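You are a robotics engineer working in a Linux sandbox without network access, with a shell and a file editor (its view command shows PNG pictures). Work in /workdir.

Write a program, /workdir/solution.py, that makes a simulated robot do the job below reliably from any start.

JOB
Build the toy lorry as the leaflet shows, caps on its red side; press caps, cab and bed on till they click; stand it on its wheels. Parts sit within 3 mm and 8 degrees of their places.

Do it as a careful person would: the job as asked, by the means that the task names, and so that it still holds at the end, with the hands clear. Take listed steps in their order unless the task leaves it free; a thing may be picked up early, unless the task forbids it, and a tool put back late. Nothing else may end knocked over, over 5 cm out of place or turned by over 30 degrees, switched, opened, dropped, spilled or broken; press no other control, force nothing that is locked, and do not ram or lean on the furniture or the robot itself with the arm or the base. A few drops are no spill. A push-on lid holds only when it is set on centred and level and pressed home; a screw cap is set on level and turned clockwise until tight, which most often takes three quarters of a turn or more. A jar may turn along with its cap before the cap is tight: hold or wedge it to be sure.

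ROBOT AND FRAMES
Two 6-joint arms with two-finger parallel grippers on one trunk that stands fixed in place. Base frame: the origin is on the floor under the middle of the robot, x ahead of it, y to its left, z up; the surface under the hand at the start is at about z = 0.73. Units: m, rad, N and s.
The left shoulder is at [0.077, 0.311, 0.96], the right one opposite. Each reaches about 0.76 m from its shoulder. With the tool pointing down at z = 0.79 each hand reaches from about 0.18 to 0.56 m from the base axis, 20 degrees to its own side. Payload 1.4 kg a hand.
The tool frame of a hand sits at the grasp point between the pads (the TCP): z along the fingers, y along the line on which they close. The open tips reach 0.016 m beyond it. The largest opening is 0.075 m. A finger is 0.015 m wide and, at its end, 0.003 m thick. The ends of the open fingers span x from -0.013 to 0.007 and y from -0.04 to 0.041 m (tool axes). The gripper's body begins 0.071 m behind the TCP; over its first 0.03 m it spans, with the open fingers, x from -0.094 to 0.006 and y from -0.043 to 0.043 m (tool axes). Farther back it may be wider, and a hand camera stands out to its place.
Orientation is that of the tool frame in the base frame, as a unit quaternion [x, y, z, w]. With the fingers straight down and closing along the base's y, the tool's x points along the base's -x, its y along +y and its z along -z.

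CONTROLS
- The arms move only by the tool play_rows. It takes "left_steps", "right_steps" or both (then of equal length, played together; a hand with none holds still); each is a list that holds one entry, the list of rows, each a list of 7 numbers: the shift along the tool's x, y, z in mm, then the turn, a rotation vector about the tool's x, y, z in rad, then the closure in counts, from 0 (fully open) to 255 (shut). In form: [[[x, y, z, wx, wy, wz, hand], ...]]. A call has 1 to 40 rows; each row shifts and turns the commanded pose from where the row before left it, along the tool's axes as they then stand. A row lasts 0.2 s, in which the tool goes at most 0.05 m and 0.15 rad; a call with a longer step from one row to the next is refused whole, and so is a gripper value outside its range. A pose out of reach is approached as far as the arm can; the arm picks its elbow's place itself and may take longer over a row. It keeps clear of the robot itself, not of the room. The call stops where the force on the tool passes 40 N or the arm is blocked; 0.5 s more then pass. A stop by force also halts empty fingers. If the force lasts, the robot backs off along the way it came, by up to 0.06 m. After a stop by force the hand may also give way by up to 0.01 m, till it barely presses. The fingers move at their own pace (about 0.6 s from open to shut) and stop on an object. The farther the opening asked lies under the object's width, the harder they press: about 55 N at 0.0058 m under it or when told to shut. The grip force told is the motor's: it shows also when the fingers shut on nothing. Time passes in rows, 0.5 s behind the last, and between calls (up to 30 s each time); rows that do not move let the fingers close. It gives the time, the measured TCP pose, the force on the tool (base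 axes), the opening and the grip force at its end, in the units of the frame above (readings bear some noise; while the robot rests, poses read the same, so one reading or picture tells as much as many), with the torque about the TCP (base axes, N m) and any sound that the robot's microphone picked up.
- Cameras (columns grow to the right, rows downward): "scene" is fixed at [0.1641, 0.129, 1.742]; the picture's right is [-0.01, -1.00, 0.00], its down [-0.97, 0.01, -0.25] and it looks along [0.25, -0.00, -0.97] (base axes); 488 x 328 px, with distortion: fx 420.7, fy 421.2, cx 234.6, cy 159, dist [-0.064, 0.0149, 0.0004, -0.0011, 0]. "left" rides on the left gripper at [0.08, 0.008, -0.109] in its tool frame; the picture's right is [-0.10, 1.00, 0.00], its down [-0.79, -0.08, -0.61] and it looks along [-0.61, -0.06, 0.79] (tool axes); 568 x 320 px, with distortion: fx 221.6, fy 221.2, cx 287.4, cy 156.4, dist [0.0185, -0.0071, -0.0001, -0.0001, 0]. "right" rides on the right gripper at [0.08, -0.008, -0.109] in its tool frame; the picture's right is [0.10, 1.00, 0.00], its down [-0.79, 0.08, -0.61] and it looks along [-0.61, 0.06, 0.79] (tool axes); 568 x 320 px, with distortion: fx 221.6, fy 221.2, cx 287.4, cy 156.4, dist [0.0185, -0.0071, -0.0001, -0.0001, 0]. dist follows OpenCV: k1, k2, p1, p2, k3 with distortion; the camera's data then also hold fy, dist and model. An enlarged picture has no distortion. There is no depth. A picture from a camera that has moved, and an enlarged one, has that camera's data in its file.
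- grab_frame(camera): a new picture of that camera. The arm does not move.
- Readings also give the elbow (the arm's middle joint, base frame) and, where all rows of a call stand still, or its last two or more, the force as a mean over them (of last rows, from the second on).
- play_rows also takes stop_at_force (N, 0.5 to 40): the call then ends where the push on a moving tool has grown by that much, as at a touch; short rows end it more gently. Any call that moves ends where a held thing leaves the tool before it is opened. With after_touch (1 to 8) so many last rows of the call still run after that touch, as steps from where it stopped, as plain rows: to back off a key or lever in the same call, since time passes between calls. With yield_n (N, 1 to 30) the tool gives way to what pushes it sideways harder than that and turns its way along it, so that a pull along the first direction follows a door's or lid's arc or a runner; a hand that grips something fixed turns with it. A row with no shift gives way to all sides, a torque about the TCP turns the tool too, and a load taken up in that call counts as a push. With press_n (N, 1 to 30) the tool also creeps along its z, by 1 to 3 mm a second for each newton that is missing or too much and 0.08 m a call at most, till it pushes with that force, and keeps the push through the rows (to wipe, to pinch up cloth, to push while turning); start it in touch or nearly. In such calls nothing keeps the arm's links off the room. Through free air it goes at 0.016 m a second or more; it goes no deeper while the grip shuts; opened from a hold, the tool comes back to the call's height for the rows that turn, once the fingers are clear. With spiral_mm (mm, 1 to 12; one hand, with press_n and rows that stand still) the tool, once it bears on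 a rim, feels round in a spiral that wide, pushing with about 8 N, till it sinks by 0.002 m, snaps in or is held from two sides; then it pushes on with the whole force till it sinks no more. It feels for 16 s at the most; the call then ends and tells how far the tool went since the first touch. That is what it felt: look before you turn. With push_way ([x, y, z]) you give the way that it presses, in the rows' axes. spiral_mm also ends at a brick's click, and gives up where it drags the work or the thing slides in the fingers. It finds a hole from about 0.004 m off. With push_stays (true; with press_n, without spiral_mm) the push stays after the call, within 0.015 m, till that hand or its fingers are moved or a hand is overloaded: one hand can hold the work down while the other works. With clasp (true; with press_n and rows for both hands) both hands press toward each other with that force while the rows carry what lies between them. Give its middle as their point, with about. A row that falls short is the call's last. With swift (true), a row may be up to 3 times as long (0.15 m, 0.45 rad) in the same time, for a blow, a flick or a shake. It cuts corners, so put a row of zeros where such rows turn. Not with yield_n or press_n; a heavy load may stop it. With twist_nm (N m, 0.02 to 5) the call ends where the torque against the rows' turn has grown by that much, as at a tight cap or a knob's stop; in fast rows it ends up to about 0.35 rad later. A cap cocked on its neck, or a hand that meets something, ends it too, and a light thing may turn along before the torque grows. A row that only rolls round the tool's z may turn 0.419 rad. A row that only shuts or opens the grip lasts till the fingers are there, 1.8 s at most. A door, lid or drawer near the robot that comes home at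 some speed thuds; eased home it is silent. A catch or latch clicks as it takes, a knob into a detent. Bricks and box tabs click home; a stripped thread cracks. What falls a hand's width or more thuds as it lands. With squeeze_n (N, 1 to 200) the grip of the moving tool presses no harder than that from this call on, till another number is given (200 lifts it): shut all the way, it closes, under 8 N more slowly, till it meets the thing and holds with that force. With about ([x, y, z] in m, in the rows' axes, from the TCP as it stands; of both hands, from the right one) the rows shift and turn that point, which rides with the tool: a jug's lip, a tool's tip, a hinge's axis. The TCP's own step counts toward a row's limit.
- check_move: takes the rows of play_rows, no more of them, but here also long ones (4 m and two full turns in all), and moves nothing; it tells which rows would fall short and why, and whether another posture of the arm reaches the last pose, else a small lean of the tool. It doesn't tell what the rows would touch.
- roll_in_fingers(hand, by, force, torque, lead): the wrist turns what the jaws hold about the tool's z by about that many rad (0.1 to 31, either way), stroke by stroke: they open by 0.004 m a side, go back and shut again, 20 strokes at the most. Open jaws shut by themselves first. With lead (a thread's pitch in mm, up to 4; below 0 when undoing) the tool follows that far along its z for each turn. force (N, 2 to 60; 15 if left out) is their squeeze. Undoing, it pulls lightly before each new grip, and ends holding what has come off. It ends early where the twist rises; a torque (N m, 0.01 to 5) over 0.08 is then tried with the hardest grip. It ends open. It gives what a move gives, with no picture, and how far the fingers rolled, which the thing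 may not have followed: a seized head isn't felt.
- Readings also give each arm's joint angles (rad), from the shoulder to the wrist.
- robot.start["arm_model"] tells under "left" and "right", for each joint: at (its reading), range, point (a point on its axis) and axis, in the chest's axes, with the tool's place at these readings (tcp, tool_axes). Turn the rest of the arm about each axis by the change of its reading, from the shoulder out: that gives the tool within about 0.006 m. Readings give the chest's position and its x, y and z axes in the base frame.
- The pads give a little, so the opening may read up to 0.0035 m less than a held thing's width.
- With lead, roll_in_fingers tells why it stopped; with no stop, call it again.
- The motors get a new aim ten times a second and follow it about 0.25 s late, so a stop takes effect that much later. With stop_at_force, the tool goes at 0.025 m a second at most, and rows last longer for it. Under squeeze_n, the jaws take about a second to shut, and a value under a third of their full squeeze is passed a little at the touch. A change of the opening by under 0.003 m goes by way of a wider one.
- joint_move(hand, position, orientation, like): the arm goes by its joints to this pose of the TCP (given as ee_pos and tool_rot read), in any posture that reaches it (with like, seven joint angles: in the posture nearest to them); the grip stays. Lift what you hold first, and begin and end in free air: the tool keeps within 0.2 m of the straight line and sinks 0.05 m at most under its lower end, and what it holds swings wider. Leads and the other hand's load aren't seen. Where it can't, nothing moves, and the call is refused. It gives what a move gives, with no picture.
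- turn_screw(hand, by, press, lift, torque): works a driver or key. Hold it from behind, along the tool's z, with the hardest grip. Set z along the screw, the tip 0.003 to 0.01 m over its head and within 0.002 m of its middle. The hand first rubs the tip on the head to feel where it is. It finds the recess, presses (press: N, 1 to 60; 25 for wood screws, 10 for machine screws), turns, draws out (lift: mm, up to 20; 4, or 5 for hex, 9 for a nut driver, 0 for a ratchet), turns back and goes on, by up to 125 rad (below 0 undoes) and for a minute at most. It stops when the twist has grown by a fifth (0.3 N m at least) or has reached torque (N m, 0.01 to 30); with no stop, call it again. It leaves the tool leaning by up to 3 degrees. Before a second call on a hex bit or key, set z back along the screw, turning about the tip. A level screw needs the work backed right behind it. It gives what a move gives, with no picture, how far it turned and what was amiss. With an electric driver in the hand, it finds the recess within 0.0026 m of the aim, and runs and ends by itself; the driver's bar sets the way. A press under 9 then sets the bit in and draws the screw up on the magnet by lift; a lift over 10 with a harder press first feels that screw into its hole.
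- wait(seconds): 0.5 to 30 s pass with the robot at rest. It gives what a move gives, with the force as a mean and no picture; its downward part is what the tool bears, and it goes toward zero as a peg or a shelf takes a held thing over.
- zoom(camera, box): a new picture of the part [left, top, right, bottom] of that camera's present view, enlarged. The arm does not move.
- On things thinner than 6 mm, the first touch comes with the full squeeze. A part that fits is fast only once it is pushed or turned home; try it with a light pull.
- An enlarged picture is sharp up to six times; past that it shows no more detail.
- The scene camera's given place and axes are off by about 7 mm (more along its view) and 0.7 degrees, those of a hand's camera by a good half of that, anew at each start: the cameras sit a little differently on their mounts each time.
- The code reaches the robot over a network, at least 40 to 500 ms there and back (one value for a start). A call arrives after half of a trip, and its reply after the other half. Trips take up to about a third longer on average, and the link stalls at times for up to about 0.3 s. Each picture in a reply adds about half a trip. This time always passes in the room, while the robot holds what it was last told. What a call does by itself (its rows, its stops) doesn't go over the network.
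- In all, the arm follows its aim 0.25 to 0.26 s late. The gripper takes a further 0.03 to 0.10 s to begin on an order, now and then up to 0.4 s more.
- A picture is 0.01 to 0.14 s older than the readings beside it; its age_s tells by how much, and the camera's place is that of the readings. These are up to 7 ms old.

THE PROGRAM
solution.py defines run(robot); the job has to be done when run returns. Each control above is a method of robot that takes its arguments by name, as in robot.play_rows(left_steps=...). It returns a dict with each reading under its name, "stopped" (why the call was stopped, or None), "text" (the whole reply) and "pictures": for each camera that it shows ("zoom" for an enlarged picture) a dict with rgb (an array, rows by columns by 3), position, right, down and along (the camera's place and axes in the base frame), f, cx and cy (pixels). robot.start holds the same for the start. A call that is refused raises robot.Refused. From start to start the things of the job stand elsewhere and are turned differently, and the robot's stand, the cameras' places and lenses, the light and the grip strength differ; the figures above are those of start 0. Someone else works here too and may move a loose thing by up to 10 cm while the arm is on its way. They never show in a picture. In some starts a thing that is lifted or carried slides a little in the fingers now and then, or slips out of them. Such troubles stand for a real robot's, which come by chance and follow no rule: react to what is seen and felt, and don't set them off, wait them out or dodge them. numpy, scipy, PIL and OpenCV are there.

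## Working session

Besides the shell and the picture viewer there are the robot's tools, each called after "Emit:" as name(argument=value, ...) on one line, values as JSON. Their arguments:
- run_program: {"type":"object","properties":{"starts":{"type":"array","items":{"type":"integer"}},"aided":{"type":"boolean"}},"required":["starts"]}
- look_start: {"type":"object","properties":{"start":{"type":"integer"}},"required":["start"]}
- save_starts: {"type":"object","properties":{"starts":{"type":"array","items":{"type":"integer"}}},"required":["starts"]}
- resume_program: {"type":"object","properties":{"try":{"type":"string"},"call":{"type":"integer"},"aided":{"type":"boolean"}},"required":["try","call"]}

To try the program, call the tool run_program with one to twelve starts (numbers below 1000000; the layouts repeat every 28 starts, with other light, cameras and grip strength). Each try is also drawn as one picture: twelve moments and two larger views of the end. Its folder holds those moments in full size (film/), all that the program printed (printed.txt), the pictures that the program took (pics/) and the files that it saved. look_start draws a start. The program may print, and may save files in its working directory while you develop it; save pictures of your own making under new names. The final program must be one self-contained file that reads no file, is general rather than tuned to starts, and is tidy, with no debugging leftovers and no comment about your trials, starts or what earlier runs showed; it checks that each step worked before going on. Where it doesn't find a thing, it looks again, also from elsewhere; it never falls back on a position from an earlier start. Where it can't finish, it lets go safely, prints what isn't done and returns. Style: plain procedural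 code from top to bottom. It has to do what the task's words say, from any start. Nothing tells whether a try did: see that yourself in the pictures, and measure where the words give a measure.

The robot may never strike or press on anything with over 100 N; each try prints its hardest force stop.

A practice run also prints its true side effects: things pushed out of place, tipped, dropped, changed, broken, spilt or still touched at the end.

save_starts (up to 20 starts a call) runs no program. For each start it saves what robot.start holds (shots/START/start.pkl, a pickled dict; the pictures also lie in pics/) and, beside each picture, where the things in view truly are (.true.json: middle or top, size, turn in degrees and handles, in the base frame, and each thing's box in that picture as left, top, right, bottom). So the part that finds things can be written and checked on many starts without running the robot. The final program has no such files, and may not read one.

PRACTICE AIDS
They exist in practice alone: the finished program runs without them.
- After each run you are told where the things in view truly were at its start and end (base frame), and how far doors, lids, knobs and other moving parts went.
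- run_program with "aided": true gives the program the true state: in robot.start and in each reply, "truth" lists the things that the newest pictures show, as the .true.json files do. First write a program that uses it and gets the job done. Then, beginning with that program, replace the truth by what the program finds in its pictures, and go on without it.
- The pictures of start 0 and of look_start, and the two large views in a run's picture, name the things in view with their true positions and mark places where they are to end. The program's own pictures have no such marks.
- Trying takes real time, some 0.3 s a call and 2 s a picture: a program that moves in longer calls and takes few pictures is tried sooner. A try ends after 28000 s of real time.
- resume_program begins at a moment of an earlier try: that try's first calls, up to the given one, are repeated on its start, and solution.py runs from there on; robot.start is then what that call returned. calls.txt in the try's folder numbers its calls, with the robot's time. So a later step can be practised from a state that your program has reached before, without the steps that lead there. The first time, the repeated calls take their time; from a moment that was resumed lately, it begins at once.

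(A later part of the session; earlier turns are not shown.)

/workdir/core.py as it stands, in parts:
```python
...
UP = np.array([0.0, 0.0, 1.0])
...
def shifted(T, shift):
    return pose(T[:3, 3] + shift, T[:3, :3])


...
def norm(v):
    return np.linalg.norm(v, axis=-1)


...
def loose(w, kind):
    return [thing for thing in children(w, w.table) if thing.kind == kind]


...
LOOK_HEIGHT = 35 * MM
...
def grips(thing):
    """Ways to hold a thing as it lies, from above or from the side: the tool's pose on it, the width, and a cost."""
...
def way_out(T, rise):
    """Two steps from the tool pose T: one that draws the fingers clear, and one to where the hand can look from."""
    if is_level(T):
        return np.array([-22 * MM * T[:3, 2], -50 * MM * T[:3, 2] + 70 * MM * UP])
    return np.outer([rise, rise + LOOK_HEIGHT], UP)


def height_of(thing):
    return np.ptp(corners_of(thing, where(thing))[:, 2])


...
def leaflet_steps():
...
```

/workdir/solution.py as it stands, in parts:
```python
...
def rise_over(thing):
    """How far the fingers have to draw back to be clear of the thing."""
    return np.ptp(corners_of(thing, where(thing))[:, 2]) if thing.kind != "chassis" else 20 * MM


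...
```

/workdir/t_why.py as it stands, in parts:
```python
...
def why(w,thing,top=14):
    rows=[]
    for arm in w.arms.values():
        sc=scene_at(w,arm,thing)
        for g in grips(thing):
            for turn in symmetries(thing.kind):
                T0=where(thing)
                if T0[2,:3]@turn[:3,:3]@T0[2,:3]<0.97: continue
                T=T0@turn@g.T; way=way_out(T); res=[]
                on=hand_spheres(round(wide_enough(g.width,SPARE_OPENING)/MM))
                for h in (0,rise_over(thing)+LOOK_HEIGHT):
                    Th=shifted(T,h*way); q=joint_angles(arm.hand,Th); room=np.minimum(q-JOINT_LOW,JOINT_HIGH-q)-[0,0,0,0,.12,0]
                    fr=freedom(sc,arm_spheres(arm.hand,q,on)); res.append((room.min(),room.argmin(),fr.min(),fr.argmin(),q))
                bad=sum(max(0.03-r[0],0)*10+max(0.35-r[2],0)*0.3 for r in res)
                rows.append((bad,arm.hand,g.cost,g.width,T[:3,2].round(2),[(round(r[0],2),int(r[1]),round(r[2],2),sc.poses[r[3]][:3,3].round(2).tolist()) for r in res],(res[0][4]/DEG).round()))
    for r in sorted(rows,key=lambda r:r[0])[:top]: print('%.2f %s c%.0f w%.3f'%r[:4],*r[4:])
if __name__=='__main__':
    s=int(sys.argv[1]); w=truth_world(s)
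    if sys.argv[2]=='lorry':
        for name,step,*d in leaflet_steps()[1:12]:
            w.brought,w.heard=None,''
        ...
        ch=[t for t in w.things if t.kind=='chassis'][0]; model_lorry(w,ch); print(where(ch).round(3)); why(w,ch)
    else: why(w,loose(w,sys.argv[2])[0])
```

```bash
cd /workdir && python3 - <<'E'
p='t_why.py'; s=open(p).read()
s=s.replace("way=way_out(T); res=[]","res=[]").replace("for h in (0,rise_over(thing)+LOOK_HEIGHT):","for h in [0*UP,*way_out(T,height_of(thing))]:").replace("shifted(T,h*way)","shifted(T,h)")
s=s.replace("if __name__","def stack_up(w):\n    for name,step,*d in leaflet_steps()[1:13]:\n        w.brought,w.heard=None,''\n        try: step(w,*d)\n        except Setback as e: pass\nif __name__")
a=s.index("        for name,step,*d in leaflet_steps()[1:12]"); b=s.index("        ch=[")
s=s[:a]+"        stack_up(w)\n"+s[b:]
s=s.replace("else: why(w,loose(w,sys.argv[2])[0])","else:\n        t=min(loose(w,sys.argv[2]),key=lambda t:norm(t.T[:2,3]-np.array(sys.argv[3:5],float))); print(t.T[:2,3]); why(w,t,6)")
s=s.replace("top=14","top=6")
s=s.replace("        for g in grips(thing):","        for g in grips(thing):").replace("room.min(),room.argmin()","room.min()-9*(q[2]<0.25),room.argmin()")
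open(p,'w').write(s)
E
export OMP_NUM_THREADS=1; python3 t_why.py 1 lorry | sed 's/np.float64//g' & python3 t_why.py 3 wheel .66 .4 > v/w.txt; python3 t_why.py 8 wheel .73 .09 >> v/w.txt; wait; sed 's/np.float64//g' v/w.txt
```

```text
[[ 0.    -0.    -1.     0.459]
 [ 1.     0.     0.     0.11 ]
 [ 0.    -1.     0.     0.798]
 [ 0.     0.     0.     1.   ]]
0.14 right c2 w0.044 [ 0.98 -0.17 -0.  ] [((0.11), 4, (1.59), [0.45, 0.16, 0.76]), ((0.07), 4, (0.52), [0.03, 0.0, 0.84]), ((0.02), 4, (0.5), [0.03, 0.0, 0.84])] [ 65.  84.  70. -63.  75. -90.]
0.29 right c2 w0.044 [ 1.  0. -0.] [((0.29), 3, (1.39), [0.03, 0.0, 0.84]), ((0.25), 4, (0.2), [0.03, 0.0, 0.84]), ((0.2), 4, (-0.47), [0.03, 0.0, 0.84])] [ 64.  79.  82. -71.  64. -90.]
0.31 right c0 w0.044 [ 1.  0. -0.] [((0.28), 4, (1.28), [0.03, 0.0, 0.84]), ((0.24), 4, (0.07), [0.03, 0.0, 0.84]), ((0.19), 4, (-0.41), [0.03, 0.0, 0.84])] [ 65.  81.  77. -68.  65. -90.]
0.33 right c2 w0.044 [ 1. -0. -0.] [((0.08), 3, (1.86), [0.03, 0.0, 0.84]), ((0.04), 3, (0.64), [0.03, 0.0, 0.84]), ((0.11), 3, (-0.77), [0.03, 0.0, 0.84])] [ 61.  74. 100. -84.  61.  90.]
0.36 right c2 w0.044 [ 0.94  0.34 -0.  ] [((0.16), 3, (1.38), [0.03, 0.0, 0.84]), ((0.1), 3, (0.37), [0.03, 0.0, 0.84]), ((0.14), 3, (-0.84), [0.03, 0.0, 0.84])] [ 63.  75.  93. -79.  43. -90.]
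0.38 right c0 w0.044 [ 0.94  0.34 -0.  ] [((0.11), 3, (1.5), [0.03, 0.0, 0.84]), ((0.05), 3, (0.4), [0.03, 0.0, 0.84]), ((0.1), 3, (-0.92), [0.03, 0.0, 0.84])] [ 62.  74.  97. -82.  42. -90.]
[0.657 0.396]
0.00 left c0 w0.052 [ 0.49 -0.1  -0.87] [((0.26), 2, (1.19), [0.0, 0.0, -0.27]), ((0.25), 2, (3.95), [0.66, 0.4, 0.74]), ((0.17), 2, (4.89), [0.84, 0.01, 0.83])] [11. 76. 38. 38. 11. 19.]
0.00 left c0 w0.052 [ 0.5   0.03 -0.87] [((0.35), 2, (1.19), [0.0, 0.0, -0.27]), ((0.34), 2, (3.95), [0.66, 0.4, 0.74]), ((0.28), 2, (5.08), [0.84, 0.01, 0.83])] [10. 73. 43. 34.  3.  5.]
0.00 left c0 w0.052 [ 0.47  0.16 -0.87] [((0.33), 2, (1.19), [0.0, 0.0, -0.27]), ((0.32), 2, (3.95), [0.66, 0.4, 0.74]), ((0.26), 2, (5.42), [0.84, 0.01, 0.83])] [ 8. 74. 42. 35. -5. -9.]
0.00 left c0 w0.052 [ 0.41  0.28 -0.87] [((0.21), 2, (1.19), [0.0, 0.0, -0.27]), ((0.19), 2, (3.95), [0.66, 0.4, 0.74]), ((0.1), 2, (5.2), [0.84, 0.01, 0.83])] [  7.  77.  35.  41. -13. -24.]
0.00 left c0 w0.052 [ 0.63 -0.12 -0.77] [((0.73), 2, (1.22), [0.0, 0.0, -0.27]), ((0.72), 2, (3.96), [0.66, 0.4, 0.74]), ((0.7), 2, (5.45), [0.84, 0.01, 0.83])] [12. 65. 65. 13. 15. 18.]
0.00 left c0 w0.052 [ 0.64  0.04 -0.77] [((0.79), 2, (1.22), [0.0, 0.0, -0.27]), ((0.79), 2, (3.96), [0.66, 0.4, 0.74]), ((0.77), 2, (5.43), [0.84, 0.01, 0.83])] [10. 63. 68.  9.  4.  5.]
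[0.726 0.086]
0.33 left c8 w0.052 [ 0.58 -0.56 -0.59] [((0.16), 2, (-0.71), [0.58, 0.23, 0.74]), ((0.17), 2, (0.31), [0.58, 0.23, 0.74]), ((0.17), 2, (0.68), [0.65, 0.06, 0.8])] [-12.  84.  32.  15.  25.  20.]
0.69 left c8 w0.052 [ 0.67 -0.37 -0.64] [((0.27), 2, (-0.42), [0.65, 0.06, 0.8]), ((0.28), 2, (-0.42), [0.65, 0.06, 0.8]), ((0.27), 2, (-0.42), [0.65, 0.06, 0.8])] [-15.  81.  38.  12.  10.   9.]
0.73 left c0 w0.052 [ 0.7  -0.39 -0.59] [((0.16), 2, (-0.7), [0.6, 0.16, 0.74]), ((0.18), 2, (-0.35), [0.65, 0.06, 0.8]), ((0.18), 2, (-0.35), [0.65, 0.06, 0.8])] [-16.  85.  32.  10.  11.   8.]
0.73 left c0 w0.052 [ 0.7  -0.39 -0.59] [((0.16), 2, (-0.7), [0.6, 0.16, 0.74]), ((0.18), 2, (-0.35), [0.65, 0.06, 0.8]), ((0.18), 2, (-0.35), [0.65, 0.06, 0.8])] [-16.  85.  32.  10.  11.   8.]
0.75 left c8 w0.052 [ 0.7  -0.39 -0.59] [((0.43), 2, (-0.48), [0.65, 0.06, 0.8]), ((0.44), 2, (-0.48), [0.65, 0.06, 0.8]), ((0.45), 2, (-0.48), [0.65, 0.06, 0.8])] [-15.  77.  48.   2.  11.   8.]
0.89 left c8 w0.052 [ 0.74 -0.19 -0.64] [((0.32), 2, (-0.74), [0.65, 0.06, 0.8]), ((0.33), 2, (-0.74), [0.65, 0.06, 0.8]), ((0.32), 2, (-0.43), [0.65, 0.06, 0.8])] [-19.  79.  41.  10.  -4.  -3.]
```

```bash
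cd /workdir && wc -l src/*.py
```

```text
  157 src/10_geometry.py
   91 src/20_shapes.py
  182 src/30_filter.py
  195 src/40_vision.py
  108 src/50_motion.py
  125 src/55_room.py
  298 src/60_looking.py
  104 src/65_survey.py
  270 src/70_planning.py
  167 src/80_handling.py
  171 src/90_run.py
  113 src/dev.py
 1981 total
```

```bash
cd /workdir && cat src/10_geometry.py src/20_shapes.py src/30_filter.py
```

```text
"""Builds the toy lorry on the two axles that stand in the jig, then stands it on its wheels.

The hand cameras find the parts by colour and measure them by fitting their outlines. A Kalman
filter joins these measurements and learns on the way how far each arm truly is from its readings.
"""
import functools
import itertools

import cv2
import numpy as np
from scipy.spatial import ConvexHull
from scipy.spatial.transform import Rotation

MM = 0.001
DEG = np.pi / 180
UP = np.array([0.0, 0.0, 1.0])
HANDS = ("left", "right")


class Record:
    """Named values."""

    def __init__(self, **values):
        self.__dict__.update(values)


class Setback(Exception):
    """An attempt at a step has failed."""


# ---------------------------------------------------------------- poses


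def turn_x(a):
    c, s = np.cos(a), np.sin(a)
    return np.array([[1, 0, 0], [0, c, -s], [0, s, c]])


def turn_y(a):
    c, s = np.cos(a), np.sin(a)
    return np.array([[c, 0, s], [0, 1, 0], [-s, 0, c]])


def turn_z(a):
    c, s = np.cos(a), np.sin(a)
    return np.array([[c, -s, 0], [s, c, 0], [0, 0, 1]])


def rotation(vector):
    return cv2.Rodrigues(np.array(vector, float))[0]


def rotation_vector(R):
    return Rotation.from_matrix(R).as_rotvec()


def pose(position=(0, 0, 0), R=np.eye(3)):
    T = np.eye(4)
    T[:3, :3], T[:3, 3] = R, position
    return T


def inverse(T):
    return pose(-T[:3, :3].T @ T[:3, 3], T[:3, :3].T)


def apply(T, points):
    return np.asarray(points) @ T[:3, :3].T + T[:3, 3]


def shifted(T, shift):
    return pose(T[:3, 3] + shift, T[:3, :3])


def nudged(T, step):
    """T after a shift and a turn about its own origin, both along the axes T is given in."""
    return pose(T[:3, 3] + step[:3], rotation(step[3:]) @ T[:3, :3])


def difference(A, B):
    """The step that nudges B to A."""
    return np.r_[A[:3, 3] - B[:3, 3], rotation_vector(A[:3, :3] @ B[:3, :3].T)]


def yaw_of(T):
    return np.arctan2(T[1, 0], T[0, 0])


def leaning(position, heading, lean):
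    """A tool pose with the fingers down, leaning so that they point toward the heading."""
    return pose(position, turn_z(heading) @ turn_y(np.pi - lean))


def norm(v):
    return np.linalg.norm(v, axis=-1)


# ---------------------------------------------------------------- the arms

BASE = {"left": np.array([0.06, 0.3, 0.96]), "right": np.array([0.06, -0.3, 0.96])}
OUTWARD = {"left": 1.0, "right": -1.0}
SHOULDER, UPPER_ARM, WRIST = 0.02, 0.264, 0.074
FOREARM, FOREARM_BEND = np.hypot(0.06, 0.245), np.arctan2(0.06, 0.245)
WRIST_TO_TCP = np.array([0.044, 0.0, 0.1663])
JOINT_LOW = np.array([-2.58, -1.535, 0.40, -1.535, -1.535, -2.059])
JOINT_HIGH = np.array([2.58, 2.059, 3.054, 1.535, 1.535, 2.059])


def arm_chain(hand, q):
    """Shoulder, elbow, forearm's end, wrist frame and tool pose for six joint angles."""
    swing, tilt = turn_z(q[0]), q[1] + q[2] + q[3]
    out = swing[:, 0]
    shoulder = BASE[hand] + SHOULDER * out
    elbow = shoulder + UPPER_ARM * (np.sin(q[1]) * out + np.cos(q[1]) * UP)
    slope = q[1] + q[2] - FOREARM_BEND
    end = elbow + FOREARM * (np.sin(slope) * out + np.cos(slope) * UP)
    wrist = pose(end + WRIST * (np.sin(tilt) * out + np.cos(tilt) * UP), swing @ turn_y(tilt))
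    R = wrist[:3, :3] @ turn_x(q[4]) @ turn_z(q[5])
    return shoulder, elbow, end, wrist, pose(wrist[:3, 3] + R @ WRIST_TO_TCP, R)


def tool_pose(hand, q):
    return arm_chain(hand, q)[4]


def joint_angles(hand, T):
    """Joint angles for a tool pose, elbow up; a pose out of reach gives a straight elbow."""
    wrist = T[:3, 3] - T[:3, :3] @ WRIST_TO_TCP - BASE[hand]
    swing = np.arctan2(wrist[1], wrist[0])
    R = turn_z(-swing) @ T[:3, :3]
    tilt = np.arctan2(R[0, 2], R[2, 2]) % (2 * np.pi)
    out = np.hypot(wrist[0], wrist[1]) - SHOULDER - WRIST * np.sin(tilt)
    up = wrist[2] - WRIST * np.cos(tilt)
    cosine = (out**2 + up**2 - UPPER_ARM**2 - FOREARM**2) / (2 * UPPER_ARM * FOREARM)
    bend = np.arccos(np.clip(cosine, -1, 1))
    lift = np.arctan2(out, up) - np.arctan2(FOREARM * np.sin(bend), UPPER_ARM + FOREARM * np.cos(bend))
    elbow = bend + FOREARM_BEND
    return np.array([swing, lift, elbow, tilt - lift - elbow,
                     -np.arcsin(np.clip(R[1, 2], -1, 1)), np.arctan2(R[1, 0], R[1, 1])])


def joint_room(q):
    """How far the nearest joint is from its end."""
    return min((q - JOINT_LOW).min(), (JOINT_HIGH - q).min())


def gravity_load(hand, q):
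    """Rough torques of the arm's own weight on its joints, under which the joints flex."""
    shoulder, elbow, end, wrist, tool = arm_chain(hand, q)
    middle = wrist[:3, 3]
    masses = np.array([1.3, 1.0, 0.45, 1.0])
    centres = np.array([(shoulder + elbow) / 2, (elbow + end) / 2, (end + middle) / 2, middle + 0.05 * tool[:3, 2]])
    load = np.zeros(6)
    for joint, (origin, axis) in enumerate(zip((shoulder, elbow, end, middle), wrist[:3, [1, 1, 1, 0]].T)):
        lever = masses[joint:] @ (centres[joint:] - origin)
        load[joint + 1] = 9.81 * (lever[0] * axis[1] - lever[1] * axis[0])
    return load


# ---------------------------------------------------------------- shapes
# Everything is made of convex shapes. A shape's tone says how it stands out from what is behind it.


def shape(points, tone=None, rounding=0.0, facing=None, hollow=False):
    """A convex shape given in mm; one with a facing is a flat mark seen from that side only."""
    points = np.array(points, float) * MM
    planes = None
    if facing is None:
        planes = np.unique(ConvexHull(points).equations.round(7), axis=0) - [0, 0, 0, rounding * MM]
    return Record(points=points, tone=tone, rounding=rounding * MM, facing=facing, planes=planes,
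                  middle=(points.max(0) + points.min(0)) / 2, half=np.ptp(points, axis=0) / 2 + rounding * MM,
                  is_round=len(points) > 8, is_solid=facing is None and not hollow)


def block(xs, ys, zs, tone=None, rounding=0.0, **sort):
    spans = [(low + rounding, high - rounding) for low, high in (xs, ys, zs)]
    return shape(list(itertools.product(*spans)), tone, rounding, **sort)


def ring(radius, z, x=0.0, corners=40):
    angles = np.arange(corners) * 2 * np.pi / corners
    radius = radius * (1 + np.pi**2 / (3 * corners**2))
    return np.c_[x + radius * np.cos(angles), radius * np.sin(angles), np.full(corners, z)]


def drum(radius, low, high, tone=None, x=0.0, corners=40):
    return shape(np.r_[ring(radius, low, x, corners), ring(radius, high, x, corners)], tone)


def disc(radius, z, tone, x=0.0):
    return shape(ring(radius, z, x), tone, facing=UP)


TABLE_Z = 0.73
JIG_TOP, AXLE_LENGTH, AXLE_X = 18 * MM, 112 * MM, 55 * MM
CHASSIS_WIDTH, CHASSIS_DECK, AXLE_HEIGHT = 44 * MM, 18 * MM, 9 * MM
PEGS = (-63, -3, 35, 63)
PEG_LENGTH = 7 * MM
LEAFLET_SLOPE = 62 * DEG

SHAPES = {
    "table": [],
    "fingertips": [],
    "wheel": [drum(26, 0, 14, "dark"), disc(12.7, 14, "yellow")],
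    "spacer": [shape(np.vstack([ring(r, z, corners=24) for r, z in ((5.15, 0), (5.5, 0.35), (5.5, 13.65), (5.15, 14))]),
                     "dark")],
    "cap": [shape(np.vstack([ring(6, 0, corners=24)] + [ring(3 + 3 * np.cos(a), 12 + 3 * np.sin(a), corners=24)
                                                      for a in np.linspace(0, np.pi / 2, 5)]), "red")],
    "chassis": [block((-85, 85), (-22, 22), (0, 18), "wood"),
                block((-42, 42), (-22, -22), (3, 15), "red", facing=(0, -1, 0))]
               + [drum(3, 18, 25, x=x, corners=8) for x in PEGS],
    "cab": [block((-30, 30), (-23, 23), (0, 9), "blue"), block((-30, 8), (-23, 23), (9, 50), "blue", 2),
            block((8, 30), (-23, 23), (9, 27), "blue", 2)],
    "bed": [block((-50, 50), (-27, 27), (0, 28), "yellow", hollow=True)]
           + [block((-50, 50), ys, (0, 28)) for ys in ((-27, -23), (23, 27))]
           + [block(xs, (-27, 27), (0, 28)) for xs in ((-50, -46), (46, 50))],
    "jig": [block((-85, 85), (-25, 25), (0, 18), "wood"), block((-106, 106), (-11, 11), (0, 6))],
    "stack": [block((-85, 85), (-26, 26), (18, 118))],
    "stand": [block((-90, 162), (-450, 450), (810, 865), hollow=True), block((-90, 154), (-450, 450), (810, 865)),
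              drum(25, 865, 1700, x=-55, corners=8)],
    "axle": [shape(np.r_[ring(2, 0, corners=16), ring(2, 109, corners=16), ring(0.8, 112, corners=16)], "steel"),
             disc(6, 0, "light")],
    "leaflet": [block((-210, 210), (0, 300), (-150, 0)), block((-210, 210), (0, 300), (0, 0), "light", facing=UP)],
}
ROUND = ("wheel", "spacer", "cap", "axle")
HEIGHT = {"wheel": 14 * MM, "spacer": 14 * MM, "cap": 15 * MM, "chassis": 18 * MM, "cab": 50 * MM, "bed": 28 * MM,
          "jig": JIG_TOP}
WIDTH = {"wheel": 52 * MM, "spacer": 11 * MM, "cap": 12 * MM, "chassis": 44 * MM, "cab": 46 * MM, "bed": 54 * MM,
         "jig": 50 * MM}
LENGTH = {**WIDTH, "chassis": 170 * MM, "cab": 60 * MM, "bed": 100 * MM, "jig": 170 * MM}
PARTS = {"wheel": 4, "cab": 1, "bed": 1, "chassis": 1, "cap": 2, "spacer": 4}

# A finger in slices along the tool's z: (z, x of its back, thickness), in mm. Its front is at x = 7.
FINGER = [(16, -4.9, 2.8), (7, -9, 4), (-8, -24, 7), (-16, -32, 9), (-34, -54, 16), (-49, -89, 22), (-56, -110, 24),
          (-71, -110, 24)]
FULL_OPENING = 75 * MM
PINCH = np.array([1.5, 0, 10]) * MM


def finger_slab(slices, side, opening, tone=None):
    half = opening / MM / 2
    return shape([(x, side * y, z) for z, back, thick in slices for x in (7, back) for y in (half, half + thick)], tone)


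def gripper_shapes(opening):
    """The fingers and the body behind them, as far as they hide things from the hand's camera."""
    return [block((-94, 8), (-45, 45), (-95, -68))] + [
        finger_slab(slices, side, opening) for side in (-1, 1) for slices in (FINGER[:3], FINGER[2:5], FINGER[4:])]


# ---------------------------------------------------------------- what is known: a Kalman filter
# Each arm has 24 unknowns: joint offsets, joint flex, a passing joint error and the camera's seat.
# Each thing has 6: its pose on its parent, which is another thing or a hand.

OFFSET, FLEX, PASSING, SEAT = (slice(6 * k, 6 * k + 6) for k in range(4))
PASSING_SPREAD = np.array([3.0, 3.0, 3.0, 3.5, 3.5, 3.5]) * 1e-3
PASSING_TRAVEL = np.array([0.01, 0.3, 0.3, 0.3, 0.05, 0.05])
ARM_SPREAD = np.r_[np.array([1.2, 2.5, 2.5, 2.5, 2.0, 2.0]) * DEG, np.array([0, 2, 3.5, 10, 10, 0]) * 1e-3,
                   PASSING_SPREAD, np.array([3, 3, 7]) * MM, [0.35 * DEG] * 3]


def spread(shift, turn):
    """Six standard deviations from shifts in mm and turns in degrees."""
    return np.r_[np.broadcast_to(shift, 3) * MM, np.broadcast_to(turn, 3) * DEG]


def lying_spread(kind, T):
    """How little is known of a thing that rests somewhere near T on the table."""
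    return spread((50, 50, 0.1), (0.1, 0.1, 0 if kind in ROUND and abs(T[2, 2]) > 0.9 else 15))


def cross_matrix(v):
    return np.array([[0, -v[2], v[1]], [v[2], 0, -v[0]], [-v[1], v[0], 0]])


def to_twist(origin, axes):
    """Maps a step about origin, along axes, to a twist of the base frame."""
    return np.block([[axes, cross_matrix(origin) @ axes], [np.zeros((3, 3)), axes]])


def start_filter(w):
    """The joint offsets may be large, but they leave the tool near its reading in a usual posture."""
    w.P = np.diag(np.r_[ARM_SPREAD, ARM_SPREAD]**2)
    for hand, arm in w.arms.items():
        usual = leaning((0.4, 0.15 * OUTWARD[hand], 0.85), 0, 0)
        J = np.linalg.solve(to_twist(usual[:3, 3], np.eye(3)), tool_twists(w, arm, joint_angles(hand, usual)))[:3]
        learn(w, J, np.eye(3) / (10 * MM)**2, np.zeros(3))


def rows_of(w, thing):
    first = 48 + 6 * w.things.index(thing)
    return np.arange(first, first + 6)


def add_thing(w, kind, parent, T, deviations):
    thing = Record(kind=kind, parent=parent, T=T, shapes=SHAPES[kind], seen=0, missed=0, failures=0, direction=0)
    w.things.append(thing)
    w.P = np.pad(w.P, (0, 6))
    w.P[-6:, -6:] = np.diag(deviations**2)
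    return thing


def drop_thing(w, thing):
    for child in children(w, thing):
        drop_thing(w, child)
    rows = rows_of(w, thing)
    w.P = np.delete(np.delete(w.P, rows, 0), rows, 1)
    w.things.remove(thing)


def children(w, parent):
    return [thing for thing in w.things if thing.parent is parent]


def family(w, thing):
    return [thing] + [member for child in children(w, thing) for member in family(w, child)]


def base_of(w, thing):
    """What stands on the table and carries the thing, or the thing itself."""
    return thing if thing is w.table or thing.parent is w.table else base_of(w, thing.parent)


def loose(w, kind):
    return [thing for thing in children(w, w.table) if thing.kind == kind]


def joint_error(arm, q):
    return arm.x[OFFSET] + arm.x[FLEX] * gravity_load(arm.hand, q) + arm.x[PASSING]


def true_joints(arm):
    return arm.q + joint_error(arm, arm.q)


def where(item):
    """The best estimate of a thing's or a tool's true pose."""
    if item is None:
        return np.eye(4)
    if item.kind == "arm":
        return tool_pose(item.hand, true_joints(item))
    return where(item.parent) @ item.T


def corners_of(thing, T):
    return apply(T, np.vstack([s.points for s in thing.shapes]))


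def reading_for(arm, true):
    """The joint readings at which the joints truly have these angles."""
    return true - joint_error(arm, true - arm.x[OFFSET])


def camera_pose(arm):
    return where(arm) @ arm.mount @ nudged(np.eye(4), arm.x[SEAT])


def tool_twists(w, arm, q):
    true = q + joint_error(arm, q)
    T = tool_pose(arm.hand, true)
    steps = [difference(tool_pose(arm.hand, true + 1e-5 * e), T) / 1e-5 for e in np.eye(6)]
    joints = to_twist(T[:3, 3], np.eye(3)) @ np.transpose(steps)
    J = np.zeros((6, len(w.P)))
    J[:, arm.rows[:18]] = np.hstack([joints, joints * gravity_load(arm.hand, q), joints])
    return J


def twists(w, item):
    """How a thing's or a tool's pose depends on the unknowns."""
    if item is None:
        return np.zeros((6, len(w.P)))
    if item.kind == "arm":
        return tool_twists(w, item, item.q)
    J = twists(w, item.parent)
    J[:, rows_of(w, item)] = to_twist(where(item)[:3, 3], where(item.parent)[:3, :3])
    return J


def camera_twists(w, arm):
    J, C = twists(w, arm), camera_pose(arm)
    J[:, arm.rows[SEAT]] = to_twist(C[:3, 3], C[:3, :3])
    return J


def note_joints(w, arm, q):
    """Takes new joint readings; the passing error fades with the way gone."""
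    way = abs(q - arm.q) + 0.01 * norm(q - arm.q)
    kept = np.exp(-np.maximum(way / PASSING_TRAVEL, norm(q - arm.q) / 0.6))
    rows = arm.rows[PASSING]
    arm.q = q
    arm.x[PASSING] *= kept
    w.P[rows] *= kept[:, None]
    w.P[:, rows] *= kept
    w.P[rows, rows] += (1 - kept**2) * PASSING_SPREAD**2


def loosen(w, thing, deviations):
    """The thing may have moved on its parent by about so much."""
    rows = rows_of(w, thing)
    w.P[rows, rows] += deviations**2


def seat(w, thing, parent, T, deviations):
    """The thing is known to sit on parent at T."""
    rows = rows_of(w, thing)
    w.P[rows], w.P[:, rows] = 0, 0
    thing.parent, thing.T = parent, T
    loosen(w, thing, deviations)


def hand_over(w, thing, parent):
    """The thing stays where it is and from now on moves with parent."""
    T, frame, rows = where(thing), where(parent), rows_of(w, thing)
    A = np.eye(len(w.P))
    A[rows] = np.linalg.solve(to_twist(T[:3, 3], frame[:3, :3]), twists(w, thing) - twists(w, parent))
    w.P = A @ w.P @ A.T
    thing.parent, thing.T = parent, inverse(frame) @ T


def learn(w, J, weight, pull):
    """Takes in a measurement of J times the unknowns, given as an information matrix and vector."""
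    PJ = w.P @ J.T
    gain = PJ @ np.linalg.inv(np.eye(len(J)) + weight @ J @ PJ)
    step = gain @ pull
    w.P -= gain @ weight @ PJ.T
    w.P = (w.P + w.P.T) / 2
    for arm in w.arms.values():
        arm.x += step[arm.rows]
    for thing, own in zip(w.things, step[48:].reshape(-1, 6)):
        thing.T = nudged(thing.T, own)
```

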